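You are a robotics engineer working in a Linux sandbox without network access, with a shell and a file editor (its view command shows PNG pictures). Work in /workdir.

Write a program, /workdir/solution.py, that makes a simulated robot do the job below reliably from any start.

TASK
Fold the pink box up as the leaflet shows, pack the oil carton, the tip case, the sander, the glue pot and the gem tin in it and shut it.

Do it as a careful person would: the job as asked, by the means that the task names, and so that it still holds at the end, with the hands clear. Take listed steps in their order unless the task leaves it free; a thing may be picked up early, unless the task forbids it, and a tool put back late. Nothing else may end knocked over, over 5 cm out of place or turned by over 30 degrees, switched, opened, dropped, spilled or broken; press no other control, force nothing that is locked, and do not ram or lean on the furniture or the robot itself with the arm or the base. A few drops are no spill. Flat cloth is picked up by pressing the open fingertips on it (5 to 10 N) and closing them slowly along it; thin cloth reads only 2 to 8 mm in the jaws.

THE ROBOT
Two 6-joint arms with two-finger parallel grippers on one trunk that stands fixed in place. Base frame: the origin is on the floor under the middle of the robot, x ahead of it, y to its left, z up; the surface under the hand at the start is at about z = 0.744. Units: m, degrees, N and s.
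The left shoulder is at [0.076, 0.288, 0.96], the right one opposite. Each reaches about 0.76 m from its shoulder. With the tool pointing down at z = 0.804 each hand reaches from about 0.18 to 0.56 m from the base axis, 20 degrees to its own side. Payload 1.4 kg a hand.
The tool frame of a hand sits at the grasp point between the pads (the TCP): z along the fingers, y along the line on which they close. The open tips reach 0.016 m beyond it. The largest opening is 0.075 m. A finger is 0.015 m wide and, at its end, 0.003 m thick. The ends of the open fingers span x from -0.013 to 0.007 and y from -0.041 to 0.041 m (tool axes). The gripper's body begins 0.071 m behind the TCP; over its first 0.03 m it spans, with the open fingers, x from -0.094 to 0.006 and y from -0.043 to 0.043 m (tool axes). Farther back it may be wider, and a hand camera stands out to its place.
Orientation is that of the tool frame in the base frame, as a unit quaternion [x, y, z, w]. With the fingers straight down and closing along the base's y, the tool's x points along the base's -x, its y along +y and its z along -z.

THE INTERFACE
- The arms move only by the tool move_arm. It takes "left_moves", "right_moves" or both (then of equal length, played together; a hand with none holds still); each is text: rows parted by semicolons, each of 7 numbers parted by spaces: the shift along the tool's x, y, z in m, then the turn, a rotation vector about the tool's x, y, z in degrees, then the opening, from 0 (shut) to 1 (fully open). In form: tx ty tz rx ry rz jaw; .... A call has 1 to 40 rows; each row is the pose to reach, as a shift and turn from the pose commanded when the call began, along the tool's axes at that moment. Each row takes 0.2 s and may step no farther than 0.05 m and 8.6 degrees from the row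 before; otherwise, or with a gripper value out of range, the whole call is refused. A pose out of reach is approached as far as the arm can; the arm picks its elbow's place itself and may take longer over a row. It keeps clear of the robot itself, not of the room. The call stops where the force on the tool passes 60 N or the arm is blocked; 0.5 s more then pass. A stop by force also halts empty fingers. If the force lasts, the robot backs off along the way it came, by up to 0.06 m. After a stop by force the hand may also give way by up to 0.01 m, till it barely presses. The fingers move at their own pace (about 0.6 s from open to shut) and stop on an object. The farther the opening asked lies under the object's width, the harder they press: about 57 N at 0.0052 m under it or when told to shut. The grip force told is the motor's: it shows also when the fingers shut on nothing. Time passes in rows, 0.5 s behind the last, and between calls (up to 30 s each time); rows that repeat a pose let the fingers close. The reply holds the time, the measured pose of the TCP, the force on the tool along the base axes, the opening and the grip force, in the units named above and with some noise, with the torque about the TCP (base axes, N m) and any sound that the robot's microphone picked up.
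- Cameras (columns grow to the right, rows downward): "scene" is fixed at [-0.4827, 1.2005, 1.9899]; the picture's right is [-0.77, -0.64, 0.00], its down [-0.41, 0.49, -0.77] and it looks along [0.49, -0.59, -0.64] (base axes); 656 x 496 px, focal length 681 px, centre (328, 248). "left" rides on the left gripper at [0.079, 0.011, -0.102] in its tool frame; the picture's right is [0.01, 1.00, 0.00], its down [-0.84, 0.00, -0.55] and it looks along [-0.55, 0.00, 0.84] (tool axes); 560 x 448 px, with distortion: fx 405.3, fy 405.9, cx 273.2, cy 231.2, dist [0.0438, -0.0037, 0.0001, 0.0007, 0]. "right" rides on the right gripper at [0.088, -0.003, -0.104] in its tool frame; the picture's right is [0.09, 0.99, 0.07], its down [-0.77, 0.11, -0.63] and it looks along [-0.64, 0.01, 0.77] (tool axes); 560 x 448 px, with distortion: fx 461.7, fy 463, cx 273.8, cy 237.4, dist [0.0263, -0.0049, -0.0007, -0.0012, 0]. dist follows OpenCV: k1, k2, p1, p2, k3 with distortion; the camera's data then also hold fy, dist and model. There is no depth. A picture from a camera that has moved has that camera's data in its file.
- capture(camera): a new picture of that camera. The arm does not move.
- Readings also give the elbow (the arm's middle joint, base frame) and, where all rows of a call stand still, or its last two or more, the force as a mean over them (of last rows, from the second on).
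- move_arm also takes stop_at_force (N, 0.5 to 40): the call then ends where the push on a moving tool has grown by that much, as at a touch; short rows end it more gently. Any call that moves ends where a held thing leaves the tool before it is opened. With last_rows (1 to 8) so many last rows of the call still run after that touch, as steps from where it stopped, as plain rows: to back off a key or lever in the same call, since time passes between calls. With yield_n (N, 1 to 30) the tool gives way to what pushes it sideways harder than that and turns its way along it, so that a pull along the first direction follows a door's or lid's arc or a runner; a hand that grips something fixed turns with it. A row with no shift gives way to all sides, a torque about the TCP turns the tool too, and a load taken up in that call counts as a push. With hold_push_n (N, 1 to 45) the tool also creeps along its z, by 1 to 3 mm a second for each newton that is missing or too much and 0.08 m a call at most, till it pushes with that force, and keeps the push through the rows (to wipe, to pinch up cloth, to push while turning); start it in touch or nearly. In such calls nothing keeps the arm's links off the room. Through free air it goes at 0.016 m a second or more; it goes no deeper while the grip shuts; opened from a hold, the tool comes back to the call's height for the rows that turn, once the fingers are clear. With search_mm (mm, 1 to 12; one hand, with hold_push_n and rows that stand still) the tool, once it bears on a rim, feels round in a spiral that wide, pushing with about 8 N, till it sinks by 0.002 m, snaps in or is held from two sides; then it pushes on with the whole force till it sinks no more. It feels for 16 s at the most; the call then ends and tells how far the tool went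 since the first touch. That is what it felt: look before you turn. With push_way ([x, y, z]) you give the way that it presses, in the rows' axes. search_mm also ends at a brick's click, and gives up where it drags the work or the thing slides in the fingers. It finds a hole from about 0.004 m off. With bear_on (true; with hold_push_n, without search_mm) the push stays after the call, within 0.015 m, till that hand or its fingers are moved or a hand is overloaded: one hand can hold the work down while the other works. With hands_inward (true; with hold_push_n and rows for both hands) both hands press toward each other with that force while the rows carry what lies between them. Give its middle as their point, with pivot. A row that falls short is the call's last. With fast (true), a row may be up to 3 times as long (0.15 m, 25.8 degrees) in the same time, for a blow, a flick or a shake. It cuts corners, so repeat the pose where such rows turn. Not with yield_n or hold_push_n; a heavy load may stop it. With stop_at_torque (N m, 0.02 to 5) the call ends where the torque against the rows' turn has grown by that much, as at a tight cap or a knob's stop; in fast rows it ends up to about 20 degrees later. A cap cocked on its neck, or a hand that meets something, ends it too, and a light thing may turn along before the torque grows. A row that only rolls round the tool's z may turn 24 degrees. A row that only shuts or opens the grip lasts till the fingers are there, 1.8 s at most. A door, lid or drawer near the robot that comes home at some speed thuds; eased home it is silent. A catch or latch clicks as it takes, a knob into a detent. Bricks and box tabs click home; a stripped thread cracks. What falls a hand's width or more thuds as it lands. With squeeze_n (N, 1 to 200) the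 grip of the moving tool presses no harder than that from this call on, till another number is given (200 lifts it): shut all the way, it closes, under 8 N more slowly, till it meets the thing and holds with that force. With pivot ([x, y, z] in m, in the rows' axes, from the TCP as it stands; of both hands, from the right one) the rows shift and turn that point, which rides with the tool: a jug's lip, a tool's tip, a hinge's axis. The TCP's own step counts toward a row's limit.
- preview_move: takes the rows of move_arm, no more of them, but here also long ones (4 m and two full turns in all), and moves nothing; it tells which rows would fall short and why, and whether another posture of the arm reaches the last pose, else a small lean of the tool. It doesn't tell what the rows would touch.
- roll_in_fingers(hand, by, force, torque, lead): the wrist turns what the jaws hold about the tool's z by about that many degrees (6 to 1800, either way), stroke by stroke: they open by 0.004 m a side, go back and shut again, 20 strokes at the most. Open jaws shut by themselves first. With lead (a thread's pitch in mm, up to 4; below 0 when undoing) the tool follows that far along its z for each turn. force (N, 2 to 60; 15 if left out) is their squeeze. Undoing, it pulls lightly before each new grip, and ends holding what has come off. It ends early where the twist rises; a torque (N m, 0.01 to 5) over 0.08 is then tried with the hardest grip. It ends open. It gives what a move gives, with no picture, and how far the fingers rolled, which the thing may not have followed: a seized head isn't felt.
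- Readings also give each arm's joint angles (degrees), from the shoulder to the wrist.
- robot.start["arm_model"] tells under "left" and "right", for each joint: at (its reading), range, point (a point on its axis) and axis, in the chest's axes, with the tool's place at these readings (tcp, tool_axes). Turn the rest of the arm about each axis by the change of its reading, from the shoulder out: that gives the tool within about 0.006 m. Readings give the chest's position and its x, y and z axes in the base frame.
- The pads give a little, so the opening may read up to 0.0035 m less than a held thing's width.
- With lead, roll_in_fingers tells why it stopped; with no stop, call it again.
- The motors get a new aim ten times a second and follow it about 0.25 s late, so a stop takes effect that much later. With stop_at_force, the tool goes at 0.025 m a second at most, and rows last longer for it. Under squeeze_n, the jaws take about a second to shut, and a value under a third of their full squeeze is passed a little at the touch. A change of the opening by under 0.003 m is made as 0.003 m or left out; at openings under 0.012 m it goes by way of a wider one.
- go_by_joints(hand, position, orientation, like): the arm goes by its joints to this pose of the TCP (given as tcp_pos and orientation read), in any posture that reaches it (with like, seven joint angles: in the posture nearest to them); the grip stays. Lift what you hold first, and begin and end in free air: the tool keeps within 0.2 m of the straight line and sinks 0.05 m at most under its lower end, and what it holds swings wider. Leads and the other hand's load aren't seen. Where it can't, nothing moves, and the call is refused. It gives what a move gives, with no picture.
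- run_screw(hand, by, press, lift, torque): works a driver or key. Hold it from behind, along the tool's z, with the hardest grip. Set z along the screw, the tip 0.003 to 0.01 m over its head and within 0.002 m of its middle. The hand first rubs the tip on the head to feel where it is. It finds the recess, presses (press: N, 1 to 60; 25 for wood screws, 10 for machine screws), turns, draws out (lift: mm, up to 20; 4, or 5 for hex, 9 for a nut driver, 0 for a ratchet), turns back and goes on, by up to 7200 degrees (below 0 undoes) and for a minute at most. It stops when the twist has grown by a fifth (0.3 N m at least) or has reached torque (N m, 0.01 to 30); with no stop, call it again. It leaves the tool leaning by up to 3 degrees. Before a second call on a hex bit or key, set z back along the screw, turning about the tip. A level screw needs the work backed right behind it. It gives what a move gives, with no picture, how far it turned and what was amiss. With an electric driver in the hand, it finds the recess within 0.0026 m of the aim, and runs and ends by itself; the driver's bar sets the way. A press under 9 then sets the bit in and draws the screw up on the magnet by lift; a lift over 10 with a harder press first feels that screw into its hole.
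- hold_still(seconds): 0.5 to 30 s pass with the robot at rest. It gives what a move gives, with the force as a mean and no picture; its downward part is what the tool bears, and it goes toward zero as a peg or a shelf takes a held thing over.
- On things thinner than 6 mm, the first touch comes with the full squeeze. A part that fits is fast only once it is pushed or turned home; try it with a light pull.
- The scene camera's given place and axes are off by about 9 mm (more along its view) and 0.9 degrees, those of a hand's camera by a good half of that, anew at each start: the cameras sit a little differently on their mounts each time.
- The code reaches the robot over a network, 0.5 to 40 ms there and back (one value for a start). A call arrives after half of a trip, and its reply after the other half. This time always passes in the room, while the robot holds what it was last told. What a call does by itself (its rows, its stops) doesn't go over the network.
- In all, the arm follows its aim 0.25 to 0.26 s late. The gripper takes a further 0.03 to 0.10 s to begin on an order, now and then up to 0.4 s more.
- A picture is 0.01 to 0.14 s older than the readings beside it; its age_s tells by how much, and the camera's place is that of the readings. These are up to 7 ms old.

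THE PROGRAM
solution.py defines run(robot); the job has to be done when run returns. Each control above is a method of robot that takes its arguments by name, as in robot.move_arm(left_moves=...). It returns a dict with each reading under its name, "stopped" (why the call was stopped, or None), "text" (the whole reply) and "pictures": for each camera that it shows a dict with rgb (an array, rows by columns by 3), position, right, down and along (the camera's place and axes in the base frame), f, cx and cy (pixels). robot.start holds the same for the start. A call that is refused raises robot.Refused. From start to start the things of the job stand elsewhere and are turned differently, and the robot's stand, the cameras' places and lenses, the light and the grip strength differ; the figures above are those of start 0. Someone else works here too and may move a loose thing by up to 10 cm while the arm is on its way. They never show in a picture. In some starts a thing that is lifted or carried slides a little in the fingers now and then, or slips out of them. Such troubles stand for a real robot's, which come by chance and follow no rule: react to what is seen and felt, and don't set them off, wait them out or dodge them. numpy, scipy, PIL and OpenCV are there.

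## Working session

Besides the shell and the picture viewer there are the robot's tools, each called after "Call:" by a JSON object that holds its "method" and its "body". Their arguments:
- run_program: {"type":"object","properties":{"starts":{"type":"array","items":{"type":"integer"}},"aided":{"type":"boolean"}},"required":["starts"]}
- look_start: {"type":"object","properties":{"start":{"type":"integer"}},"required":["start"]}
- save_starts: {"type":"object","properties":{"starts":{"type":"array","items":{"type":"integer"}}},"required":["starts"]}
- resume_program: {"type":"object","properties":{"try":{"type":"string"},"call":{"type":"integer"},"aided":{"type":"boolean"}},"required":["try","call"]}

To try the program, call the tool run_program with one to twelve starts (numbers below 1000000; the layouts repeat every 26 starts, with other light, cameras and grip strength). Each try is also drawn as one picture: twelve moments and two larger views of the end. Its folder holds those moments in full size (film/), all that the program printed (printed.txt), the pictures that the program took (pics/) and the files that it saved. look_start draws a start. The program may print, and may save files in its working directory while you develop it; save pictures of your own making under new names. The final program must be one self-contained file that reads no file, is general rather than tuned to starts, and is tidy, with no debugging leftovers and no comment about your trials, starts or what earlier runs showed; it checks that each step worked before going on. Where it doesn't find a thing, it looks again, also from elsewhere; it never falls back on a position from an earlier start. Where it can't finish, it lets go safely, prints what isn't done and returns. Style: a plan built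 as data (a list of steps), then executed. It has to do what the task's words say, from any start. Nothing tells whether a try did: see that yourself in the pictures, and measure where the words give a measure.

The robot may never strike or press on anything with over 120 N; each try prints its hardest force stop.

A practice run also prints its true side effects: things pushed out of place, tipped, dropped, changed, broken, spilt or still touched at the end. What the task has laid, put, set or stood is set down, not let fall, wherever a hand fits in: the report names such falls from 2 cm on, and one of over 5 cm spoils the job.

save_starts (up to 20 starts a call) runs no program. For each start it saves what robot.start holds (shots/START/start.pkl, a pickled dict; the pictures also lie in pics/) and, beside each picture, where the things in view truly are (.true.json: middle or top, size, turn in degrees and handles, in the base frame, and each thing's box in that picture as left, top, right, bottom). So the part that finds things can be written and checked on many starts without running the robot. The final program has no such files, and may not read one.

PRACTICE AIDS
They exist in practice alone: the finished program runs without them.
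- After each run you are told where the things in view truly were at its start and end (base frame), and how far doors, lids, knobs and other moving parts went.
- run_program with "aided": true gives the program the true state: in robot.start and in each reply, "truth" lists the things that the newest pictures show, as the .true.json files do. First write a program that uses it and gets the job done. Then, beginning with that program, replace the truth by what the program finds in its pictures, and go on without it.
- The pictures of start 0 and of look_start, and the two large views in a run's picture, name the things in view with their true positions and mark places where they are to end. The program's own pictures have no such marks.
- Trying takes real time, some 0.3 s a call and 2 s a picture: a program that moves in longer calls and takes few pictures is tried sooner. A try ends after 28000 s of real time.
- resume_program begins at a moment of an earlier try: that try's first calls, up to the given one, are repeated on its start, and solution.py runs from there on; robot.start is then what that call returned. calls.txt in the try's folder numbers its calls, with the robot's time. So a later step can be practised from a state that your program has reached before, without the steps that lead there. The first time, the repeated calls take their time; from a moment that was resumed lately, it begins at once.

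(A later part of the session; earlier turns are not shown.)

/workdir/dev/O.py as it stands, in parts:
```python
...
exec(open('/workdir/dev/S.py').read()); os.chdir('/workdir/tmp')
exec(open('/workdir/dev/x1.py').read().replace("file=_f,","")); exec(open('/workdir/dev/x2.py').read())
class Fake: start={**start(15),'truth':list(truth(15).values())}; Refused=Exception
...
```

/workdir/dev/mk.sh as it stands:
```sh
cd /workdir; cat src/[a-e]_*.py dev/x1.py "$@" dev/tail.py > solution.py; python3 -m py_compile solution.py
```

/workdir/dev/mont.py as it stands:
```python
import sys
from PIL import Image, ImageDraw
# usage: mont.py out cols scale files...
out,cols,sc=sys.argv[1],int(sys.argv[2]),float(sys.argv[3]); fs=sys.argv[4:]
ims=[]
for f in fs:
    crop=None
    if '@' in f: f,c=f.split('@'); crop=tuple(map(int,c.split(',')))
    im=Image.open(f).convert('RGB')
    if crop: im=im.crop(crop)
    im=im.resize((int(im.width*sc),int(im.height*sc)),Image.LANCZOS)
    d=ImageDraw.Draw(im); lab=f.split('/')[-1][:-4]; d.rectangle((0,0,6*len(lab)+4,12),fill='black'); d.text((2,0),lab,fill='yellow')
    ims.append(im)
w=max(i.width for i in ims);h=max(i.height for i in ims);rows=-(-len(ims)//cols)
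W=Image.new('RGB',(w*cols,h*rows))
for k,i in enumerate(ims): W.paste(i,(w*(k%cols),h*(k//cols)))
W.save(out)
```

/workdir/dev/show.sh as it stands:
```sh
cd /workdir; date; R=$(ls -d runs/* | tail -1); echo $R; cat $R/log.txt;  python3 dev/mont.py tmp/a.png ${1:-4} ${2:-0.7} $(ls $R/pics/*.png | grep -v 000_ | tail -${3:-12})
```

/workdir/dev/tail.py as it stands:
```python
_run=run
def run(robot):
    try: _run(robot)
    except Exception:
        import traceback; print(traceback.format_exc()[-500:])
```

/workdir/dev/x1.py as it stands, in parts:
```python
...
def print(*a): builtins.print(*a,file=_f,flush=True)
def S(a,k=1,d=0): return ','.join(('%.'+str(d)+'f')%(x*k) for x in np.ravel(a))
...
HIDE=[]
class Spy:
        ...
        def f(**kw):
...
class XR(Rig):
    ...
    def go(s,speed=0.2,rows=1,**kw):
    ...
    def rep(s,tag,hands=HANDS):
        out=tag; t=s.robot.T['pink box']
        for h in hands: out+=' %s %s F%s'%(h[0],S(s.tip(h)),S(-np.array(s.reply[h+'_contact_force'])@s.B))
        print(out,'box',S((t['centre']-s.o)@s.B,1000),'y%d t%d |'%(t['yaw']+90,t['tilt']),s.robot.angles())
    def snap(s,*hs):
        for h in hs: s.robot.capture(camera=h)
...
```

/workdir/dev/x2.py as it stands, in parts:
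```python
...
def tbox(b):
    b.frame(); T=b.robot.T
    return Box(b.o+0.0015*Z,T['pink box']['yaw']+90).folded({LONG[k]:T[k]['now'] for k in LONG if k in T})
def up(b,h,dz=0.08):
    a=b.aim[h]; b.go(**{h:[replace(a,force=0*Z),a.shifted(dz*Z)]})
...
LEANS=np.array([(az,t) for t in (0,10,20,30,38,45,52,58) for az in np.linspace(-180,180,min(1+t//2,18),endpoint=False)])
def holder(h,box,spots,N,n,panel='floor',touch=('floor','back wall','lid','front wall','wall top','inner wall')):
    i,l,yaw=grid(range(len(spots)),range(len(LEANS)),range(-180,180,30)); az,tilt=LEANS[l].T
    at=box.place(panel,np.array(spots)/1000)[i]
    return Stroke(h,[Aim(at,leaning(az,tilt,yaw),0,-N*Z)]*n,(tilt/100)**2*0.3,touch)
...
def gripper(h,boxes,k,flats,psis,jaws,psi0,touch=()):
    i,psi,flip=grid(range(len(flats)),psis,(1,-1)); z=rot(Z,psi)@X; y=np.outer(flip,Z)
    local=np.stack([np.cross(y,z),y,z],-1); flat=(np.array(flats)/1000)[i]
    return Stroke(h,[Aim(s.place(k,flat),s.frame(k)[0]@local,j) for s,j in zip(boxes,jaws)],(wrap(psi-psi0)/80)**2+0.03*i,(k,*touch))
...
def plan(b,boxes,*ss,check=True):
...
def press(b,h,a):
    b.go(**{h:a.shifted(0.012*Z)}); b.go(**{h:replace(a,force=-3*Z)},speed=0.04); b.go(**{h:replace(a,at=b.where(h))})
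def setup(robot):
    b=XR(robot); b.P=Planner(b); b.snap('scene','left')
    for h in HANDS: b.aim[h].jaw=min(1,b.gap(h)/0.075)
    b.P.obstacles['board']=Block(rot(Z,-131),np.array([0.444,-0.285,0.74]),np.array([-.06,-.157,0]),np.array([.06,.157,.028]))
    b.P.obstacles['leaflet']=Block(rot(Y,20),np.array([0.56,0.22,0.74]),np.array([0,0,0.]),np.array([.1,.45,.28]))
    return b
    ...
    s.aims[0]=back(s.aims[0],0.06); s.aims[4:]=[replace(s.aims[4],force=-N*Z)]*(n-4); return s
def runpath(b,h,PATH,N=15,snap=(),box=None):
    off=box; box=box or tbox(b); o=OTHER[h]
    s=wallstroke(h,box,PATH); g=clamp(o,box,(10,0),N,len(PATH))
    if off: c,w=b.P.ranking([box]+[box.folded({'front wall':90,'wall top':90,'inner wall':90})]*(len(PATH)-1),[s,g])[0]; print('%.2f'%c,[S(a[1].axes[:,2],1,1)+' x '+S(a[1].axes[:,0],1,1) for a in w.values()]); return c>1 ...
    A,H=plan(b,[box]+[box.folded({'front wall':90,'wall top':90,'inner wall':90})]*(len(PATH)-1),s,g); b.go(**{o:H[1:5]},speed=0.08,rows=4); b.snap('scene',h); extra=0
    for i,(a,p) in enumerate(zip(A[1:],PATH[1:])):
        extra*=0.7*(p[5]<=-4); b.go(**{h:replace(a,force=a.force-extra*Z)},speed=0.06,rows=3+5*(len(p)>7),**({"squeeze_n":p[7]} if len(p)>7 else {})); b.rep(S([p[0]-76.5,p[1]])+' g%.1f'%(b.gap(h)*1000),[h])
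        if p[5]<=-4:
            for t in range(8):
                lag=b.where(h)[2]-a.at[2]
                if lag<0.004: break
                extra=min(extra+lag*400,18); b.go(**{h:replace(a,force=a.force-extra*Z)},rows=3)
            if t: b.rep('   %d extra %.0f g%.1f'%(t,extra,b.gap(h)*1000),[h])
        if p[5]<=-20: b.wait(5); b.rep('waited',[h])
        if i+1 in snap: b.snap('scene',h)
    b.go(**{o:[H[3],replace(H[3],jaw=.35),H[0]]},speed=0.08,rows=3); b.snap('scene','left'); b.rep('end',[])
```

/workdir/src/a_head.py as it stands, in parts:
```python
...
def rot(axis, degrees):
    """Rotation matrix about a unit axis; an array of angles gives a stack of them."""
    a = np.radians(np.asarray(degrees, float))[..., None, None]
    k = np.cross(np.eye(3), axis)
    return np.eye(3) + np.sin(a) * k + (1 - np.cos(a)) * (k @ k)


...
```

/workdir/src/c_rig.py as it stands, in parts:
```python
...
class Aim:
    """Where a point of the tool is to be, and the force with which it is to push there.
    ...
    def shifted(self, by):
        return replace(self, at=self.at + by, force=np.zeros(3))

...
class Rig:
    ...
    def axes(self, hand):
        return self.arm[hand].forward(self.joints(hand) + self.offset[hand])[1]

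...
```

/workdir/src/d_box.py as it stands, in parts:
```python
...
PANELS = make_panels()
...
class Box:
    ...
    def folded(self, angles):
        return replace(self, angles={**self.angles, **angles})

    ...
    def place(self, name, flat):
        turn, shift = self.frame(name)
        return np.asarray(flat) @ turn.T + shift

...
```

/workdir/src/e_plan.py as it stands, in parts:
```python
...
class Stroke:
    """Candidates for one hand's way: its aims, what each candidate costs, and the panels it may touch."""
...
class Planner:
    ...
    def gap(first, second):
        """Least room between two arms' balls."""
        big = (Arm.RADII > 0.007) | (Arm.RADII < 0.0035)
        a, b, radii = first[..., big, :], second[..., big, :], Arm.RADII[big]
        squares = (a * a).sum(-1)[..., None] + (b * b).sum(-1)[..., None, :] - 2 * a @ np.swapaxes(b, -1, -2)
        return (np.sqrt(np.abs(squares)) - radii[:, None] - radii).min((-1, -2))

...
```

```bash
cd /workdir
cat >> dev/x2.py <<'E'
def E(fw,wt,iw,tilt,j,fn,fu=0,r=31,off=0):
    d=lambda t: np.array([-np.cos(np.radians(t)),np.sin(np.radians(t))]); t=fw+wt+iw
    p=48*d(fw)+6.7*d(fw+wt)+r*d(t)-(1.5+off)*d(t+90); f=fn*d(t+90)
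    return (p[0]-3*(t<170),p[1],tilt,j,f[0]+fu,f[1])
def still(b,h,n):
    a=b.aim[h]; return Stroke(h,[replace(a,at=np.array([a.at]*12),axes=np.array([a.axes]*12))]*n,np.zeros(12),tuple(PANELS))
E
python3 - <<'E'
s=open('dev/x2.py').read()
s=s.replace("def runpath(b,h,PATH,N=15,snap=(),box=None):","def runpath(b,h,PATH,N=15,snap=(),box=None,quiet=0):")
s=s.replace("b.rep(S([p[0]-76.5,p[1]])+' g%.1f'%(b.gap(h)*1000),[h])","i<quiet or b.rep(S([p[0]-76.5,p[1]])+' g%.1f'%(b.gap(h)*1000),[h])").replace("if t: b.rep('   %d","if t and i>=quiet: b.rep('   %d")
open('dev/x2.py','w').write(s)
E
cat > dev/e19.py <<'E'
HIDE+=['LBE','RBE']
PATH=[(-80,125,20,0,0,0),E(40,0,33,20,0,0,off=20),E(40,0,33,20,0,1),E(60,2,38,20,0,2),E(80,3,42,20,20,3),E(90,5,50,20,40,4),E(91,7,65,20,55,5,2),E(91,9,81,20,55,6,2),E(91,12,95,20,55,8,3),E(91,15,110,20,55,9,4),
(10,28,10,0,0,0,0,200),(3,25,0,0,0,0,0,200),(3,25,0,0,0,0,0,200)]
def run(robot):
    b=setup(robot); runpath(b,'right',PATH,quiet=11); box=tbox(b)
    s=gripper('left',[box.folded({'wall top':90,'inner wall':90})]*2,'front wall',[(-124.5-18,v,4) for v in (50,70,30)],np.arange(-40,41,10),[0,0],0)
    R=rot(Z,90); s.aims=[Aim(np.array([box.place('front wall',[-0.128,v/1000,0.004]) for v in (50,70,30)]).repeat(18,0),a.axes@R,0,-20*Z) for a in s.aims]; s.aims[0]=s.aims[0].shifted(0.05*Z); s.touches=tuple(PANELS)
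    _,H=plan(b,[box]*2,still(b,'right',2),s); press(b,'left',H[1]); b.snap('left','scene'); b.rep('pressed')
    for F in (20,30,40):
        b.go(left=replace(b.aim['left'],force=-F*Z),rows=3)
        for j,q in ((16/75,200),(0,10),(0,200)):
            b.go(right=replace(b.aim['right'],jaw=j),rows=8,squeeze_n=q); b.rep('F%d g%.1f'%(F,b.gap('right')*1000),['left'])
    b.go(right=replace(b.aim['right'],jaw=1),rows=8); b.rep('open'); up(b,'left'); up(b,'right'); b.snap('left','scene'); b.rep('end',[])
E
bash dev/mk.sh dev/x2.py dev/e19.py
```

```text
(no output)
```

Call:
{"method": "resume_program", "body": {"try": "037_start15", "call": 172, "aided": true}}

```text
start 15: the program ran to its end; ended at 325 s after 49 calls; force stops 0; side effects: none; picture: runs/047_start15/film.png
truly, at the start (base frame, m): pink box middle [0.407, 0.054, 0.741], turned -92.0 degrees; oil carton middle [0.534, -0.373, 0.757], turned 80.0 degrees; pink box inside top [0.409, 0.054, 0.742], turned -92.0 degrees; tip case middle [0.472, -0.321, 0.756], turned 96.0 degrees; sander middle [0.426, -0.288, 0.757], turned 80.0 degrees; glue pot middle [0.368, -0.253, 0.757], turned 171.0 degrees; gem tin middle [0.367, -0.18, 0.758], turned -13.0 degrees; pink box wall top middle [0.279, 0.059, 0.741], turned to -0.0 degrees (shut 90.0, open 0.0); pink box inner wall middle [0.252, 0.06, 0.741], turned to 0.0 degrees (shut 90.0, open 0.0); pink box front wall middle [0.307, 0.058, 0.741], turned to -0.0 degrees (shut 90.0, open 0.0); pink box right front ear middle [0.301, -0.063, 0.741], turned to -0.0 degrees (shut 90.0, open 0.0); kit goods board middle [0.444, -0.285, 0.744], turned -131.0 degrees; pink box right side middle [0.403, -0.066, 0.741], turned to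 0.0 degrees (shut 90.0, open 0.0); pink box left front ear middle [0.309, 0.178, 0.741], turned to -0.0 degrees (shut 90.0, open 0.0); pink box left side middle [0.412, 0.175, 0.741], turned to 0.0 degrees (shut 90.0, open 0.0); pink box back wall middle [0.508, 0.051, 0.741], turned to -0.0 degrees (shut 90.0, open 0.0)
truly, at the end (base frame, m): pink box middle [0.474, 0.066, 0.741], turned -88.0 degrees; oil carton middle [0.534, -0.373, 0.757], turned 80.0 degrees; pink box inside top [0.475, 0.066, 0.742], turned -88.0 degrees; tip case middle [0.472, -0.321, 0.756], turned 96.0 degrees; sander middle [0.426, -0.288, 0.757], turned 80.0 degrees; glue pot middle [0.368, -0.253, 0.757], turned 171.0 degrees; gem tin middle [0.367, -0.18, 0.758], turned -13.0 degrees; pink box inner wall middle [0.39, 0.062, 0.792], turned to 71.7 degrees (shut 90.0, open 0.0); pink box wall top middle [0.368, 0.061, 0.782], turned to 39.4 degrees (shut 90.0, open 0.0); pink box front wall middle [0.382, 0.062, 0.76], turned to 51.9 degrees (shut 90.0, open 0.0); pink box left front ear middle [0.394, 0.132, 0.767], turned to 83.5 degrees (shut 90.0, open 0.0); pink box right side middle [0.478, -0.033, 0.765], turned to 86.1 degrees (shut 90.0, open 0.0); pink box left side middle [0.47, 0.164, 0.765], turned to 85.0 degrees (shut 90.0, open 0.0); pink box right back ear middle [0.561, -0.004, 0.766], turned to 66.0 degrees (shut 90.0, open 0.0); pink box left back ear middle [0.552, 0.142, 0.767], turned to 71.6 degrees (shut 90.0, open 0.0); pink box back wall middle [0.574, 0.07, 0.741], turned to -0.0 degrees (shut 90.0, open 0.0)
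truly, parts that move: pink box wall top turns from 90 (shut) to 0 (open) degrees: -0 at the start, -0 to 70.3 on the way, 39.4 at the end; pink box inner wall turns from 90 (shut) to 0 (open) degrees: 0 at the start, 0 to 125.1 on the way, 71.7 at the end; pink box front wall turns from 90 (shut) to 0 (open) degrees: -0 at the start, -0 to 90.6 on the way, 51.9 at the end; pink box right front ear turns from 90 (shut) to 0 (open) degrees: -0 at the start, -0 to 91.4 on the way, 90 at the end; pink box right side turns from 90 (shut) to 0 (open) degrees: 0 at the start, 0 to 88.3 on the way, 86.1 at the end; pink box left front ear turns from 90 (shut) to 0 (open) degrees: -0 at the start, -0 to 90.1 on the way, 83.5 at the end; pink box left side turns from 90 (shut) to 0 (open) degrees: 0 at the start, 0 to 89.6 on the way, 85 at the end; pink box back wall turns from 90 (shut) to 0 (open) degrees: -0 at the start, -1.2 to 0.1 on the way, -0 at the end
```

```bash
cd /workdir && bash dev/show.sh 2 0.9 4 | cut -c1-170
```

```text
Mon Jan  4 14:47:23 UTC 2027
runs/047_start15
plan 0.12 (0.3s) r at -151,0,60 z 0.3,0.5,-0.8 x 0.2,-0.9,-0.5 l at 10,103,24 z 0.0,-0.3,-1.0 x -1.0,-0.0,-0.0
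-74,25 g8.9 r -73,-2,31 F-2,-1,0 box 3,3,1 y3 t0 | LS=89 RS=88 LFE=90 RFE=90 FW=91 WT=54 IW=123
end box 3,3,3 y3 t2 | LS=89 RS=88 LFE=90 FW=91 WT=57 IW=122
plan 0.21 (0.0s) r at -77,-2,24 z -0.0,0.5,-0.9 x 0.0,-0.9,-0.5 l at -72,70,53 z 0.0,-0.5,-0.9 x -1.0,-0.1,0.0
pressed l -75,76,47 F-6,2,-19 r -77,-4,29 F0,-1,-0 box 0,0,1 y3 t2 | LS=89 RS=88 LFE=90 FW=91 WT=57 IW=122
F20 g14.3 l -75,76,47 F-1,1,-17 box -0,-1,-1 y2 t0 | LS=88 RS=88 LFE=90 FW=89 WT=63 IW=106
F20 g8.6 l -74,76,46 F-2,2,-17 box 0,0,0 y3 t1 | LS=88 RS=88 LFE=90 FW=90 WT=67 IW=113
F20 g8.6 l -74,76,46 F-2,3,-16 box 0,0,0 y3 t1 | LS=88 RS=88 LFE=90 FW=90 WT=67 IW=113
F30 g15.4 l -76,77,43 F-1,2,-25 box 0,0,-1 y3 t0 | LS=88 RS=88 LFE=90 FW=90 WT=70 IW=106
F30 g10.0 l -76,77,43 F-1,2,-25 box 0,0,-1 y3 t0 | LS=88 RS=88 LFE=90 FW=90 WT=70 IW=107
F30 g9.2 l -76,77,43 F-1,2,-25 box 1,-0,-1 y3 t0 | LS=88 RS=88 LFE=90 FW=90 WT=70 IW=108
F40 g14.3 l -78,78,39 F-3,3,-32 box 0,0,-1 y3 t0 | LS=88 RS=88 LFE=90 FW=90 WT=70 IW=108
F40 g9.7 l -78,78,39 F-3,2,-32 box 1,-0,-1 y3 t0 | LS=88 RS=88 LFE=90 FW=90 WT=70 IW=108
F40 g9.2 l -78,78,39 F-2,3,-33 box 1,-0,-1 y3 t0 | LS=88 RS=88 LFE=90 FW=90 WT=70 IW=109
open l -78,78,39 F-2,2,-32 r -75,-4,28 F1,1,-0 box 1,-0,-1 y3 t0 | LS=88 RS=88 LFE=90 FW=90 WT=70 IW=108
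end box 4,1,-1 y2 t0 | LS=85 RS=86 LFE=84 FW=52 WT=39 IW=72
```

```bash
cd /workdir && python3 - <<'E'
import json,glob
f=glob.glob('shots/15/pics/*scene*.true.json')[0]
T=json.load(open(f))
T=T if isinstance(T,list) else T.get('things',T)
for t in T:
    if t['name'] in ('pink box','pink box inner wall','pink box wall top','pink box front wall','pink box inside','pink box lid flap'): print(t)
E
grep -il click runs/*/calls.txt runs/*/log.txt runs/*/printed.txt 2>/dev/null | head
```

```text
{'name': 'pink box', 'centre': [0.407, 0.054, 0.741], 'size': [0.193, 0.153, 0.003], 'yaw': -92.0, 'tilt': 0, 'foot_top_z': [0.739, 0.742], 'box': [306, 232, 418, 301]}
{'name': 'pink box inside', 'top': [0.409, 0.054, 0.742], 'size': [0.166, 0.116], 'yaw': -92.0}
{'name': 'pink box wall top', 'centre': [0.279, 0.059, 0.741], 'moves': 'turns', 'axis': [0.04, 1.0, 0.0], 'pivot': [0.283, 0.059, 0.741], 'now': -0.0, 'shut_open': [90.0, 0.0], 'box': [393, 262, 441, 311]}
{'name': 'pink box inner wall', 'centre': [0.252, 0.06, 0.741], 'handles': [[0.237, 0.06, 0.741]], 'moves': 'turns', 'axis': [0.04, 1.0, 0.0], 'pivot': [0.276, 0.059, 0.741], 'now': 0.0, 'shut_open': [90.0, 0.0], 'box': [396, 263, 457, 319]}
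{'name': 'pink box front wall', 'centre': [0.307, 0.058, 0.741], 'moves': 'turns', 'axis': [0.04, 1.0, 0.0], 'pivot': [0.331, 0.057, 0.741], 'now': -0.0, 'shut_open': [90.0, 0.0], 'box': [370, 254, 440, 310]}
```

View /workdir/tmp/a.png

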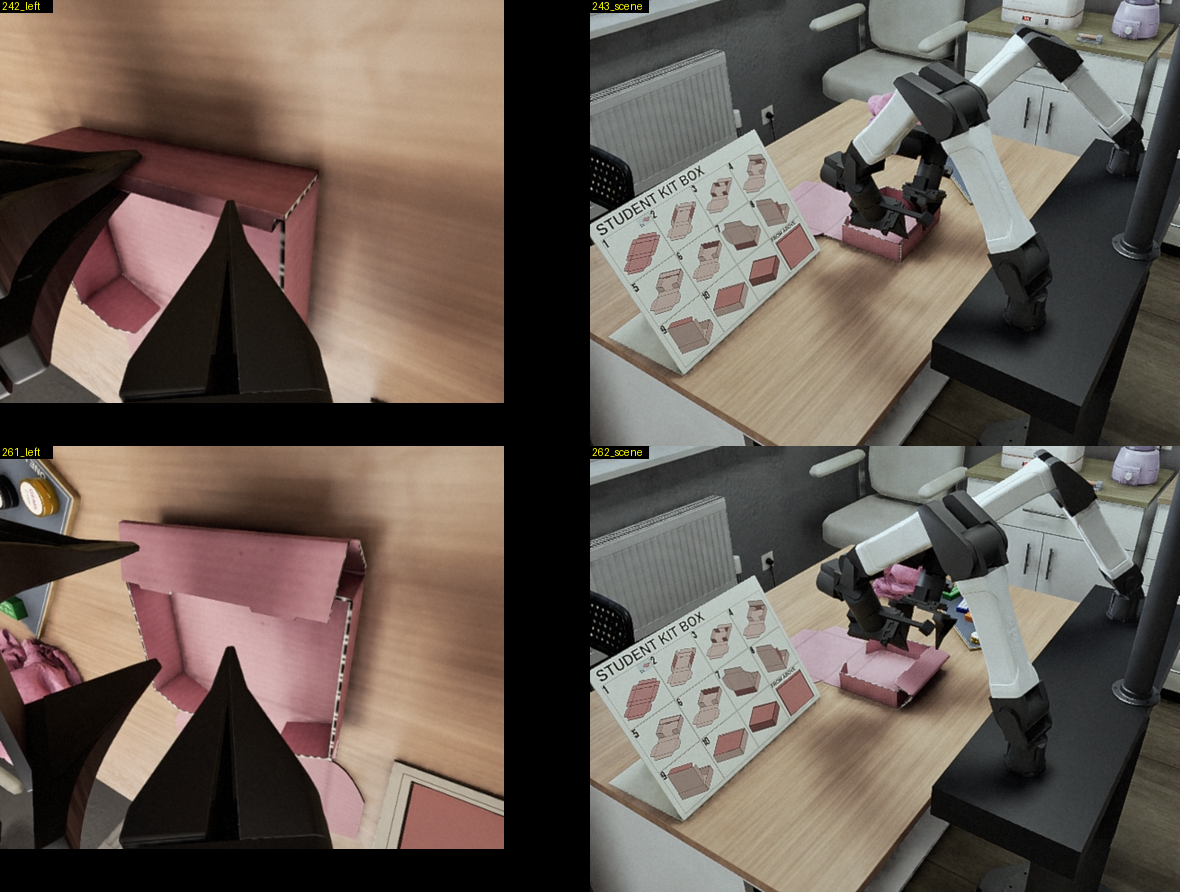

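```bash
cd /workdir && python3 - <<'E'
s=open('dev/e19.py').read()
i=s.index("    for F in (20,30,40)"); j=s.index("    b.go(right=replace(b.aim['right'],jaw=1)")
s=s[:i]+'''    for F in (20,30,40):
        b.go(left=replace(b.aim['left'],force=-F*Z),rows=3); b.rep('F%d'%F,['left'])
        for j,q in ((0,20),(0,10),(0,200)):
            b.go(right=replace(b.aim['right'],jaw=j),rows=12,squeeze_n=q); b.rep('  q%d g%.1f %.0f'%(q,b.gap('right')*1000,b.reply['right_grip_force']),['left'])
'''+s[j:]
open('dev/e19.py','w').write(s)
E
bash dev/mk.sh dev/x2.py dev/e19.py
```

```text
(no output)
```

Call:
{"method": "resume_program", "body": {"try": "037_start15", "call": 172, "aided": true}}

```text
start 15: the program ran to its end; ended at 326 s after 49 calls; force stops 0; side effects: none; picture: runs/048_start15/film.png
truly, at the start (base frame, m): pink box middle [0.407, 0.054, 0.741], turned -92.0 degrees; oil carton middle [0.534, -0.373, 0.757], turned 80.0 degrees; pink box inside top [0.409, 0.054, 0.742], turned -92.0 degrees; tip case middle [0.472, -0.321, 0.756], turned 96.0 degrees; sander middle [0.426, -0.288, 0.757], turned 80.0 degrees; glue pot middle [0.368, -0.253, 0.757], turned 171.0 degrees; gem tin middle [0.367, -0.18, 0.758], turned -13.0 degrees; pink box wall top middle [0.279, 0.059, 0.741], turned to -0.0 degrees (shut 90.0, open 0.0); pink box inner wall middle [0.252, 0.06, 0.741], turned to 0.0 degrees (shut 90.0, open 0.0); pink box front wall middle [0.307, 0.058, 0.741], turned to -0.0 degrees (shut 90.0, open 0.0); pink box right front ear middle [0.301, -0.063, 0.741], turned to -0.0 degrees (shut 90.0, open 0.0); kit goods board middle [0.444, -0.285, 0.744], turned -131.0 degrees; pink box right side middle [0.403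, -0.066, 0.741], turned to 0.0 degrees (shut 90.0, open 0.0); pink box left front ear middle [0.309, 0.178, 0.741], turned to -0.0 degrees (shut 90.0, open 0.0); pink box left side middle [0.412, 0.175, 0.741], turned to 0.0 degrees (shut 90.0, open 0.0); pink box back wall middle [0.508, 0.051, 0.741], turned to -0.0 degrees (shut 90.0, open 0.0)
truly, at the end (base frame, m): pink box middle [0.475, 0.064, 0.741], turned -88.0 degrees; oil carton middle [0.534, -0.373, 0.757], turned 80.0 degrees; pink box inside top [0.477, 0.064, 0.742], turned -88.0 degrees; tip case middle [0.472, -0.321, 0.756], turned 96.0 degrees; sander middle [0.426, -0.288, 0.757], turned 80.0 degrees; glue pot middle [0.368, -0.253, 0.757], turned 171.0 degrees; gem tin middle [0.367, -0.18, 0.758], turned -13.0 degrees; pink box inner wall middle [0.393, 0.061, 0.791], turned to 68.0 degrees (shut 90.0, open 0.0); pink box wall top middle [0.369, 0.06, 0.782], turned to 45.6 degrees (shut 90.0, open 0.0); pink box front wall middle [0.384, 0.06, 0.76], turned to 52.0 degrees (shut 90.0, open 0.0); pink box left front ear middle [0.396, 0.13, 0.767], turned to 83.5 degrees (shut 90.0, open 0.0); pink box right side middle [0.479, -0.034, 0.765], turned to 86.1 degrees (shut 90.0, open 0.0); pink box left side middle [0.471, 0.162, 0.765], turned to 85.0 degrees (shut 90.0, open 0.0); pink box right back ear middle [0.562, -0.006, 0.766], turned to 66.0 degrees (shut 90.0, open 0.0); pink box left back ear middle [0.554, 0.14, 0.767], turned to 71.6 degrees (shut 90.0, open 0.0); pink box back wall middle [0.576, 0.068, 0.741], turned to -0.0 degrees (shut 90.0, open 0.0)
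truly, parts that move: pink box wall top turns from 90 (shut) to 0 (open) degrees: -0 at the start, -0 to 82.2 on the way, 45.6 at the end; pink box inner wall turns from 90 (shut) to 0 (open) degrees: 0 at the start, 0 to 125.2 on the way, 68 at the end; pink box front wall turns from 90 (shut) to 0 (open) degrees: -0 at the start, -0 to 90.6 on the way, 52 at the end; pink box right front ear turns from 90 (shut) to 0 (open) degrees: -0 at the start, -0 to 91.5 on the way, 90 at the end; pink box right side turns from 90 (shut) to 0 (open) degrees: 0 at the start, 0 to 88.6 on the way, 86.1 at the end; pink box left front ear turns from 90 (shut) to 0 (open) degrees: -0 at the start, -0 to 90.1 on the way, 83.5 at the end; pink box left side turns from 90 (shut) to 0 (open) degrees: 0 at the start, 0 to 89.7 on the way, 85 at the end; pink box back wall turns from 90 (shut) to 0 (open) degrees: -0 at the start, -1.1 to 0.2 on the way, -0 at the end
```

```bash
cd /workdir && bash dev/show.sh 2 0.9 4 | cut -c1-170
```

```text
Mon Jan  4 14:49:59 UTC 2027
runs/048_start15
plan 0.12 (0.3s) r at -151,0,60 z 0.3,0.5,-0.8 x 0.2,-0.9,-0.5 l at 10,103,24 z 0.0,-0.3,-1.0 x -1.0,-0.0,-0.0
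-74,25 g8.6 r -74,-2,30 F-1,-1,0 box 2,3,1 y3 t0 | LS=89 RS=88 LFE=90 RFE=90 FW=91 WT=54 IW=124
end box 2,3,3 y3 t2 | LS=89 RS=88 LFE=90 FW=91 WT=57 IW=122
plan 0.21 (0.0s) r at -76,-2,24 z -0.0,0.5,-0.9 x 0.0,-0.9,-0.5 l at -72,70,53 z 0.0,-0.5,-0.9 x -1.0,-0.1,0.0
pressed l -75,76,47 F-5,1,-20 r -77,-4,28 F1,-1,0 box 0,0,1 y3 t2 | LS=89 RS=88 LFE=90 FW=91 WT=57 IW=122
F20 l -75,76,47 F-4,1,-17 box 0,0,1 y3 t2 | LS=89 RS=88 LFE=90 FW=91 WT=58 IW=122
  q20 g8.1 42 l -75,76,47 F-4,2,-18 box 0,0,1 y3 t2 | LS=89 RS=88 LFE=90 FW=91 WT=58 IW=122
  q10 g8.1 42 l -75,76,47 F-4,2,-18 box 0,0,1 y3 t2 | LS=89 RS=88 LFE=90 FW=91 WT=58 IW=121
  q200 g8.1 42 l -75,76,47 F-4,2,-18 box 0,0,1 y3 t2 | LS=89 RS=88 LFE=90 FW=91 WT=58 IW=121
F30 l -78,78,44 F-3,2,-27 box 0,0,1 y3 t2 | LS=89 RS=88 LFE=90 FW=91 WT=58 IW=121
  q20 g8.4 23 l -78,77,44 F-2,1,-25 box 0,0,1 y3 t2 | LS=89 RS=88 LFE=90 FW=90 WT=59 IW=120
  q10 g8.6 12 l -77,78,44 F-3,2,-26 box 0,0,0 y3 t1 | LS=89 RS=88 LFE=90 FW=90 WT=60 IW=119
  q200 g8.1 54 l -77,78,44 F-3,2,-26 box 0,0,0 y3 t1 | LS=89 RS=88 LFE=90 FW=90 WT=60 IW=119
F40 l -80,79,39 F-4,2,-34 box 0,0,1 y3 t1 | LS=89 RS=88 LFE=90 FW=90 WT=60 IW=119
  q20 g8.4 23 l -80,78,39 F-3,1,-33 box 0,0,0 y3 t1 | LS=89 RS=88 LFE=90 FW=90 WT=61 IW=119
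  q10 g8.9 12 l -80,79,39 F-3,2,-32 box 0,0,0 y3 t1 | LS=89 RS=88 LFE=90 FW=90 WT=62 IW=118
  q200 g8.4 53 l -80,79,39 F-3,2,-33 box 0,0,0 y3 t1 | LS=89 RS=88 LFE=90 FW=90 WT=62 IW=118
open l -79,79,37 F-2,3,-31 r -74,-5,27 F2,1,0 box 0,0,-1 y3 t0 | LS=89 RS=89 LFE=90 FW=89 WT=82 IW=84
end box 6,-1,-1 y2 t0 | LS=85 RS=86 LFE=84 FW=52 WT=46 IW=68
```

```bash
cd /workdir
tail -2 runs/048_start15/calls.txt | cut -c1-100
cat > dev/e20.py <<'E'
HIDE+=['LBE','RBE']
PATH=[(-20,125,20,55,0,0),E(52,46,68,20,55,0,off=20),E(52,46,68,20,55,1),E(70,48,68,20,55,2,2),E(88,52,72,20,55,4,3),E(91,55,78,15,50,5,3),
(16,28,10,25,0,0,1,200),(3,25,0,16,0,0,0,200),(3,25,0,12,0,0,0,200),(3,25,0,0,0,0,0,10),(3,25,0,0,0,0,0,20),(3,25,0,0,0,0,0,200),(3,25,0,75,0,0,0),(3,90,0,75,0,0,0)]
def run(robot):
    b=setup(robot); runpath(b,'right',PATH)
E
bash dev/mk.sh dev/x2.py dev/e20.py
```

```text
220 326.5 s capture
221 326.5 s capture
```

Call:
{"method": "resume_program", "body": {"try": "048_start15", "call": 219, "aided": true}}

```text
start 15: the program ran to its end; ended at 360 s after 23 calls; force stops 0; side effects: none; picture: runs/049_start15/film.png
truly, at the start (base frame, m): pink box middle [0.407, 0.054, 0.741], turned -92.0 degrees; oil carton middle [0.534, -0.373, 0.757], turned 80.0 degrees; pink box inside top [0.409, 0.054, 0.742], turned -92.0 degrees; tip case middle [0.472, -0.321, 0.756], turned 96.0 degrees; sander middle [0.426, -0.288, 0.757], turned 80.0 degrees; glue pot middle [0.368, -0.253, 0.757], turned 171.0 degrees; gem tin middle [0.367, -0.18, 0.758], turned -13.0 degrees; pink box wall top middle [0.279, 0.059, 0.741], turned to -0.0 degrees (shut 90.0, open 0.0); pink box inner wall middle [0.252, 0.06, 0.741], turned to 0.0 degrees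 (shut 90.0, open 0.0); pink box front wall middle [0.307, 0.058, 0.741], turned to -0.0 degrees (shut 90.0, open 0.0); pink box right front ear middle [0.301, -0.063, 0.741], turned to -0.0 degrees (shut 90.0, open 0.0); kit goods board middle [0.444, -0.285, 0.744], turned -131.0 degrees; pink box right side middle [0.403, -0.066, 0.741], turned to 0.0 degrees (shut 90.0, open 0.0); pink box left front ear middle [0.309, 0.178, 0.741], turned to -0.0 degrees (shut 90.0, open 0.0); pink box left side middle [0.412, 0.175, 0.741], turned to 0.0 degrees (shut 90.0, open 0.0); pink box back wall middle [0.508, 0.051, 0.741], turned to -0.0 degrees (shut 90.0, open 0.0)
truly, at the end (base frame, m): pink box middle [0.477, 0.069, 0.741], turned -87.0 degrees; pink box inside top [0.479, 0.069, 0.742], turned -87.0 degrees; sander middle [0.426, -0.288, 0.757], turned 80.0 degrees; glue pot middle [0.368, -0.253, 0.757], turned 171.0 degrees; pink box inner wall middle [0.393, 0.064, 0.794], turned to 71.7 degrees (shut 90.0, open 0.0); pink box wall top middle [0.371, 0.063, 0.782], turned to 35.0 degrees (shut 90.0, open 0.0); pink box left side middle [0.471, 0.168, 0.765], turned to 85.0 degrees (shut 90.0, open 0.0); pink box front wall middle [0.386, 0.064, 0.76], turned to 51.8 degrees (shut 90.0, open 0.0); pink box left back ear middle [0.555, 0.147, 0.767], turned to 71.6 degrees (shut 90.0, open 0.0); pink box left front ear middle [0.397, 0.134, 0.767], turned to 83.5 degrees (shut 90.0, open 0.0); pink box right side middle [0.483, -0.029, 0.765], turned to 86.0 degrees (shut 90.0, open 0.0); pink box back wall middle [0.578, 0.075, 0.741], turned to -0.0 degrees (shut 90.0, open 0.0); pink box right back ear middle [0.566, 0.001, 0.766], turned to 66.0 degrees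 (shut 90.0, open 0.0); pink box left lid wing middle [0.67, 0.191, 0.741], turned to 0.2 degrees (shut 90.0, open 0.0); pink box lid middle [0.673, 0.081, 0.741], turned to 0.0 degrees (shut 90.0, open 0.0); pink box right lid wing middle [0.683, -0.029, 0.741], turned to 0.1 degrees (shut 90.0, open 0.0)
truly, parts that move: pink box wall top turns from 90 (shut) to 0 (open) degrees: -0 at the start, -0 to 82.2 on the way, 35 at the end; pink box inner wall turns from 90 (shut) to 0 (open) degrees: 0 at the start, 0 to 125.2 on the way, 71.7 at the end; pink box front wall turns from 90 (shut) to 0 (open) degrees: -0 at the start, -0 to 90.6 on the way, 51.8 at the end; pink box right front ear turns from 90 (shut) to 0 (open) degrees: -0 at the start, -0 to 91.5 on the way, 84.3 at the end; pink box right side turns from 90 (shut) to 0 (open) degrees: 0 at the start, 0 to 89.8 on the way, 86 at the end; pink box left front ear turns from 90 (shut) to 0 (open) degrees: -0 at the start, -0 to 90.1 on the way, 83.5 at the end; pink box left side turns from 90 (shut) to 0 (open) degrees: 0 at the start, 0 to 89.8 on the way, 85 at the end; pink box back wall turns from 90 (shut) to 0 (open) degrees: -0 at the start, -1.1 to 0.2 on the way, -0 at the end
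```

```bash
cd /workdir && bash dev/show.sh 2 0.9 4 | cut -c1-170
```

```text
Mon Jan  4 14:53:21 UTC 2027
runs/049_start15
plan 0.13 (0.4s) r at -109,-0,65 z 0.3,0.5,-0.8 x 0.2,-0.9,-0.5 l at 10,99,25 z 0.0,-0.1,-1.0 x -1.0,-0.0,-0.0
-83,73 g55.1 r -110,-0,65 F-3,-4,1 box 2,5,1 y3 t0 | LS=90 RS=86 LFE=87 FW=51 WT=44 IW=68
-78,53 g55.1 r -105,-3,46 F7,6,-3 box 2,5,1 y3 t0 | LS=90 RS=86 LFE=87 FW=52 WT=46 IW=71
-59,49 g55.1 r -81,-3,41 F6,4,-3 box 2,5,1 y3 t0 | LS=90 RS=88 LFE=88 FW=71 WT=47 IW=72
-46,37 g55.1 r -74,-7,20 F4,5,-3 box 2,5,1 y3 t0 | LS=90 RS=87 LFE=87 FW=52 WT=46 IW=72
-47,31 g49.1 r -78,-6,18 F-0,-0,-2 box 2,5,1 y3 t0 | LS=90 RS=87 LFE=87 FW=50 WT=45 IW=72
-60,28 g45.1 r -78,-6,20 F5,2,1 box 2,5,1 y3 t0 | LS=90 RS=87 LFE=87 FW=54 WT=21 IW=98
-74,25 g44.8 r -77,-6,19 F3,1,2 box 2,5,1 y3 t0 | LS=90 RS=90 LFE=88 FW=61 WT=23 IW=98
-74,25 g44.8 r -77,-6,19 F3,0,0 box 2,5,1 y3 t0 | LS=90 RS=90 LFE=88 FW=61 WT=23 IW=98
-74,25 g45.4 r -77,-6,20 F2,2,1 box 2,5,1 y3 t0 | LS=90 RS=90 LFE=88 FW=61 WT=25 IW=96
-74,25 g45.1 r -77,-6,20 F2,2,1 box 2,5,1 y3 t0 | LS=90 RS=90 LFE=88 FW=61 WT=25 IW=96
-74,25 g45.1 r -77,-6,20 F1,1,1 box 2,5,1 y3 t0 | LS=90 RS=90 LFE=88 FW=61 WT=24 IW=97
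-74,25 g75.1 r -79,-5,20 F1,1,0 box 2,5,1 y3 t0 | LS=90 RS=86 LFE=87 FW=52 WT=35 IW=72
-74,90 g75.1 r -74,0,94 F7,6,1 box 2,5,1 y3 t0 | LS=90 RS=86 LFE=87 FW=52 WT=35 IW=72
end box 2,5,1 y3 t0 | LS=85 RS=86 LFE=84 FW=52 WT=35 IW=72
```

```bash
cd /workdir && cat > dev/e20.py <<'E'
HIDE+=['LBE','RBE']
PATH=[(-50,110,25,36,0,0,-1),(-45,48,25,36,0,0,-1),(-28,40,25,36,1,0,-1),(-12,38,25,36,2,0,-1),(4,35,25,36,3,-1,-1),(4,28,20,36,2,-3,-1),
(16,28,10,25,0,0,1,200),(3,25,0,16,0,0,0,200),(3,25,0,12,0,0,0,200),(3,25,0,0,0,0,0,10),(3,25,0,0,0,0,0,20),(3,25,0,0,0,0,0,200),(3,25,0,75,0,0,0),(3,90,0,75,0,0,0)]
def run(robot):
    b=setup(robot); runpath(b,'right',PATH)
E
bash dev/mk.sh dev/x2.py dev/e20.py
```

```text
(no output)
```

Call:
{"method": "resume_program", "body": {"try": "048_start15", "call": 219, "aided": true}}

```text
start 15: the program ran to its end; ended at 361 s after 23 calls; force stops 0; side effects: none; picture: runs/050_start15/film.png
truly, at the start (base frame, m): pink box middle [0.407, 0.054, 0.741], turned -92.0 degrees; oil carton middle [0.534, -0.373, 0.757], turned 80.0 degrees; pink box inside top [0.409, 0.054, 0.742], turned -92.0 degrees; tip case middle [0.472, -0.321, 0.756], turned 96.0 degrees; sander middle [0.426, -0.288, 0.757], turned 80.0 degrees; glue pot middle [0.368, -0.253, 0.757], turned 171.0 degrees; gem tin middle [0.367, -0.18, 0.758], turned -13.0 degrees; pink box wall top middle [0.279, 0.059, 0.741], turned to -0.0 degrees (shut 90.0, open 0.0); pink box inner wall middle [0.252, 0.06, 0.741], turned to 0.0 degrees (shut 90.0, open 0.0); pink box front wall middle [0.307, 0.058, 0.741], turned to -0.0 degrees (shut 90.0, open 0.0); pink box right front ear middle [0.301, -0.063, 0.741], turned to -0.0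 degrees (shut 90.0, open 0.0); kit goods board middle [0.444, -0.285, 0.744], turned -131.0 degrees; pink box right side middle [0.403, -0.066, 0.741], turned to 0.0 degrees (shut 90.0, open 0.0); pink box left front ear middle [0.309, 0.178, 0.741], turned to -0.0 degrees (shut 90.0, open 0.0); pink box left side middle [0.412, 0.175, 0.741], turned to 0.0 degrees (shut 90.0, open 0.0); pink box back wall middle [0.508, 0.051, 0.741], turned to -0.0 degrees (shut 90.0, open 0.0)
truly, at the end (base frame, m): pink box middle [0.481, 0.072, 0.741], turned -85.0 degrees; pink box inside top [0.483, 0.072, 0.742], turned -85.0 degrees; sander middle [0.426, -0.288, 0.757], turned 80.0 degrees; glue pot middle [0.368, -0.253, 0.757], turned 171.0 degrees; pink box inner wall middle [0.399, 0.065, 0.792], turned to 66.6 degrees (shut 90.0, open 0.0); pink box wall top middle [0.375, 0.064, 0.782], turned to 45.6 degrees (shut 90.0, open 0.0); pink box left side middle [0.473, 0.17, 0.765], turned to 85.0 degrees (shut 90.0, open 0.0); pink box front wall middle [0.39, 0.065, 0.76], turned to 51.8 degrees (shut 90.0, open 0.0); pink box left back ear middle [0.557, 0.151, 0.767], turned to 71.6 degrees (shut 90.0, open 0.0); pink box left front ear middle [0.399, 0.135, 0.767], turned to 83.5 degrees (shut 90.0, open 0.0); pink box right side middle [0.489, -0.026, 0.765], turned to 86.0 degrees (shut 90.0, open 0.0); pink box back wall middle [0.581, 0.08, 0.741], turned to -0.0 degrees (shut 90.0, open 0.0); pink box right back ear middle [0.571, 0.005, 0.766], turned to 66.0 degrees (shut 90.0, open 0.0); pink box left lid wing middle [0.671, 0.198, 0.741], turned to 0.2 degrees (shut 90.0, open 0.0); pink box lid middle [0.677, 0.088, 0.741], turned to 0.0 degrees (shut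 90.0, open 0.0); pink box right lid wing middle [0.688, -0.022, 0.741], turned to 0.1 degrees (shut 90.0, open 0.0)
truly, parts that move: pink box wall top turns from 90 (shut) to 0 (open) degrees: -0 at the start, -0 to 74.9 on the way, 45.6 at the end; pink box inner wall turns from 90 (shut) to 0 (open) degrees: 0 at the start, 0 to 70.2 on the way, 66.6 at the end; pink box front wall turns from 90 (shut) to 0 (open) degrees: -0 at the start, -0 to 90.7 on the way, 51.8 at the end; pink box right front ear turns from 90 (shut) to 0 (open) degrees: -0 at the start, -0 to 84.3 on the way, 84 at the end; pink box right side turns from 90 (shut) to 0 (open) degrees: 0 at the start, 0 to 88 on the way, 86 at the end; pink box left front ear turns from 90 (shut) to 0 (open) degrees: -0 at the start, -0 to 92.3 on the way, 83.5 at the end; pink box left side turns from 90 (shut) to 0 (open) degrees: 0 at the start, 0 to 90.2 on the way, 85 at the end; pink box back wall turns from 90 (shut) to 0 (open) degrees: -0 at the start, -0 to -0 on the way, -0 at the end
```

```bash
cd /workdir && bash dev/show.sh 2 0.9 4 | cut -c1-170
```

```text
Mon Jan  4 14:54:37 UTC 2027
runs/050_start15
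plan 0.13 (0.4s) r at -105,-0,57 z 0.3,0.5,-0.8 x 0.2,-0.9,-0.5 l at 10,99,25 z 0.0,-0.1,-1.0 x -1.0,-0.0,-0.0
-122,48 g35.9 r -106,-1,59 F1,-1,-1 box 2,5,1 y3 t0 | LS=90 RS=86 LFE=87 FW=51 WT=44 IW=67
-104,40 g36.2 r -86,1,59 F6,3,-5 box 2,5,1 y3 t0 | LS=90 RS=85 LFE=88 FW=60 WT=44 IW=67
-88,38 g35.9 r -60,1,65 F6,4,-5 box 2,5,1 y3 t0 | LS=90 RS=85 LFE=90 FW=90 WT=45 IW=67
-72,35 g36.2 r -55,1,63 F16,8,-11 box 4,7,1 y4 t0 | LS=90 RS=85 LFE=92 FW=91 WT=54 IW=67
-72,28 g36.2 r -56,1,61 F11,8,-15 box 4,7,1 y4 t0 | LS=90 RS=85 LFE=92 FW=91 WT=54 IW=67
-60,28 g26.2 r -61,2,60 F3,4,-11 box 4,7,1 y4 t0 | LS=90 RS=85 LFE=90 FW=91 WT=54 IW=67
-74,25 g17.3 r -65,2,58 F11,8,-12 box 5,7,1 y4 t0 | LS=90 RS=85 LFE=90 FW=90 WT=54 IW=67
-74,25 g11.9 r -68,3,58 F3,3,-11 box 5,7,1 y4 t0 | LS=90 RS=85 LFE=90 FW=90 WT=54 IW=67
-74,25 g0.0 r -71,5,59 F3,3,-10 box 5,7,1 y4 t0 | LS=90 RS=87 LFE=90 FW=90 WT=64 IW=70
-74,25 g0.0 r -71,5,59 F3,3,-11 box 5,7,1 y4 t0 | LS=90 RS=87 LFE=90 FW=90 WT=64 IW=70
-74,25 g0.0 r -71,5,59 F2,3,-10 box 5,7,1 y4 t0 | LS=90 RS=87 LFE=90 FW=90 WT=64 IW=70
-74,25 g74.0 r -101,3,60 F8,4,-14 box 8,9,1 y5 t0 | LS=90 RS=88 LFE=92 FW=91 WT=75 IW=67
-74,90 g74.8 r -76,2,96 F-2,-1,3 box 7,9,1 y5 t0 | LS=90 RS=86 LFE=88 FW=52 WT=46 IW=67
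end box 6,8,1 y5 t0 | LS=85 RS=86 LFE=84 FW=52 WT=46 IW=67
```

```bash
cd /workdir && cat > dev/e20.py <<'E'
HIDE+=['LBE','RBE']
PATH=[(-60,110,30,50,0,0,-1),(-55,42,30,50,0,0,-1),(-40,31,30,50,0,0,-1),(-26,30,30,45,1,-1,-1),(-12,31,30,42,2,-1,-1),(0,31,28,40,3,-1,-1),(2,28,20,36,2,-3,-1),
(16,28,10,25,0,0,1,200),(3,25,0,16,0,0,0,200),(3,25,0,12,0,0,0,200),(3,25,0,0,0,0,0,10),(3,25,0,0,0,0,0,20),(3,25,0,0,0,0,0,200),(3,25,0,75,0,0,0),(3,90,0,75,0,0,0)]
def run(robot):
    b=setup(robot); runpath(b,'right',PATH)
E
bash dev/mk.sh dev/x2.py dev/e20.py
```

```text
(no output)
```

Call:
{"method": "resume_program", "body": {"try": "048_start15", "call": 219, "aided": true}}

```text
start 15: the program ran to its end; ended at 364 s after 24 calls; force stops 0; side effects: none; picture: runs/051_start15/film.png
truly, at the start (base frame, m): pink box middle [0.407, 0.054, 0.741], turned -92.0 degrees; oil carton middle [0.534, -0.373, 0.757], turned 80.0 degrees; pink box inside top [0.409, 0.054, 0.742], turned -92.0 degrees; tip case middle [0.472, -0.321, 0.756], turned 96.0 degrees; sander middle [0.426, -0.288, 0.757], turned 80.0 degrees; glue pot middle [0.368, -0.253, 0.757], turned 171.0 degrees; gem tin middle [0.367, -0.18, 0.758], turned -13.0 degrees; pink box wall top middle [0.279, 0.059, 0.741], turned to -0.0 degrees (shut 90.0, open 0.0); pink box inner wall middle [0.252, 0.06, 0.741], turned to 0.0 degrees (shut 90.0, open 0.0); pink box front wall middle [0.307, 0.058, 0.741], turned to -0.0 degrees (shut 90.0, open 0.0); pink box right front ear middle [0.301, -0.063, 0.741], turned to -0.0 degrees (shut 90.0, open 0.0); kit goods board middle [0.444, -0.285, 0.744], turned -131.0 degrees; pink box right side middle [0.403, -0.066, 0.741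], turned to 0.0 degrees (shut 90.0, open 0.0); pink box left front ear middle [0.309, 0.178, 0.741], turned to -0.0 degrees (shut 90.0, open 0.0); pink box left side middle [0.412, 0.175, 0.741], turned to 0.0 degrees (shut 90.0, open 0.0); pink box back wall middle [0.508, 0.051, 0.741], turned to -0.0 degrees (shut 90.0, open 0.0)
truly, at the end (base frame, m): pink box middle [0.477, 0.07, 0.741], turned -87.0 degrees; pink box inside top [0.479, 0.07, 0.742], turned -87.0 degrees; sander middle [0.426, -0.288, 0.757], turned 80.0 degrees; glue pot middle [0.368, -0.253, 0.757], turned 171.0 degrees; pink box inner wall middle [0.395, 0.065, 0.79], turned to 71.4 degrees (shut 90.0, open 0.0); pink box wall top middle [0.372, 0.064, 0.782], turned to 44.6 degrees (shut 90.0, open 0.0); pink box left side middle [0.472, 0.168, 0.765], turned to 85.9 degrees (shut 90.0, open 0.0); pink box front wall middle [0.386, 0.065, 0.76], turned to 51.9 degrees (shut 90.0, open 0.0); pink box left back ear middle [0.555, 0.147, 0.766], turned to 71.6 degrees (shut 90.0, open 0.0); pink box left front ear middle [0.397, 0.135, 0.767], turned to 84.1 degrees (shut 90.0, open 0.0); pink box right side middle [0.483, -0.028, 0.765], turned to 86.1 degrees (shut 90.0, open 0.0); pink box back wall middle [0.578, 0.076, 0.741], turned to -0.0 degrees (shut 90.0, open 0.0); pink box right back ear middle [0.566, 0.001, 0.766], turned to 66.0 degrees (shut 90.0, open 0.0); pink box left lid wing middle [0.67, 0.192, 0.741], turned to 0.2 degrees (shut 90.0, open 0.0); pink box lid middle [0.673, 0.081, 0.741], turned to -0.0 degrees (shut 90.0, open 0.0); pink box right lid wing middle [0.683, -0.029, 0.741], turned to 0.1 degrees (shut 90.0, open 0.0)
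truly, parts that move: pink box wall top turns from 90 (shut) to 0 (open) degrees: -0 at the start, -0 to 64 on the way, 44.6 at the end; pink box inner wall turns from 90 (shut) to 0 (open) degrees: 0 at the start, 0 to 115.7 on the way, 71.4 at the end; pink box front wall turns from 90 (shut) to 0 (open) degrees: -0 at the start, -0 to 90.2 on the way, 51.9 at the end; pink box right front ear turns from 90 (shut) to 0 (open) degrees: -0 at the start, -0 to 84.3 on the way, 84 at the end; pink box right side turns from 90 (shut) to 0 (open) degrees: 0 at the start, 0 to 88.1 on the way, 86.1 at the end; pink box left front ear turns from 90 (shut) to 0 (open) degrees: -0 at the start, -0 to 89.7 on the way, 84.1 at the end; pink box left side turns from 90 (shut) to 0 (open) degrees: 0 at the start, 0 to 89.7 on the way, 85.9 at the end; pink box back wall turns from 90 (shut) to 0 (open) degrees: -0 at the start, -0 to -0 on the way, -0 at the end
```

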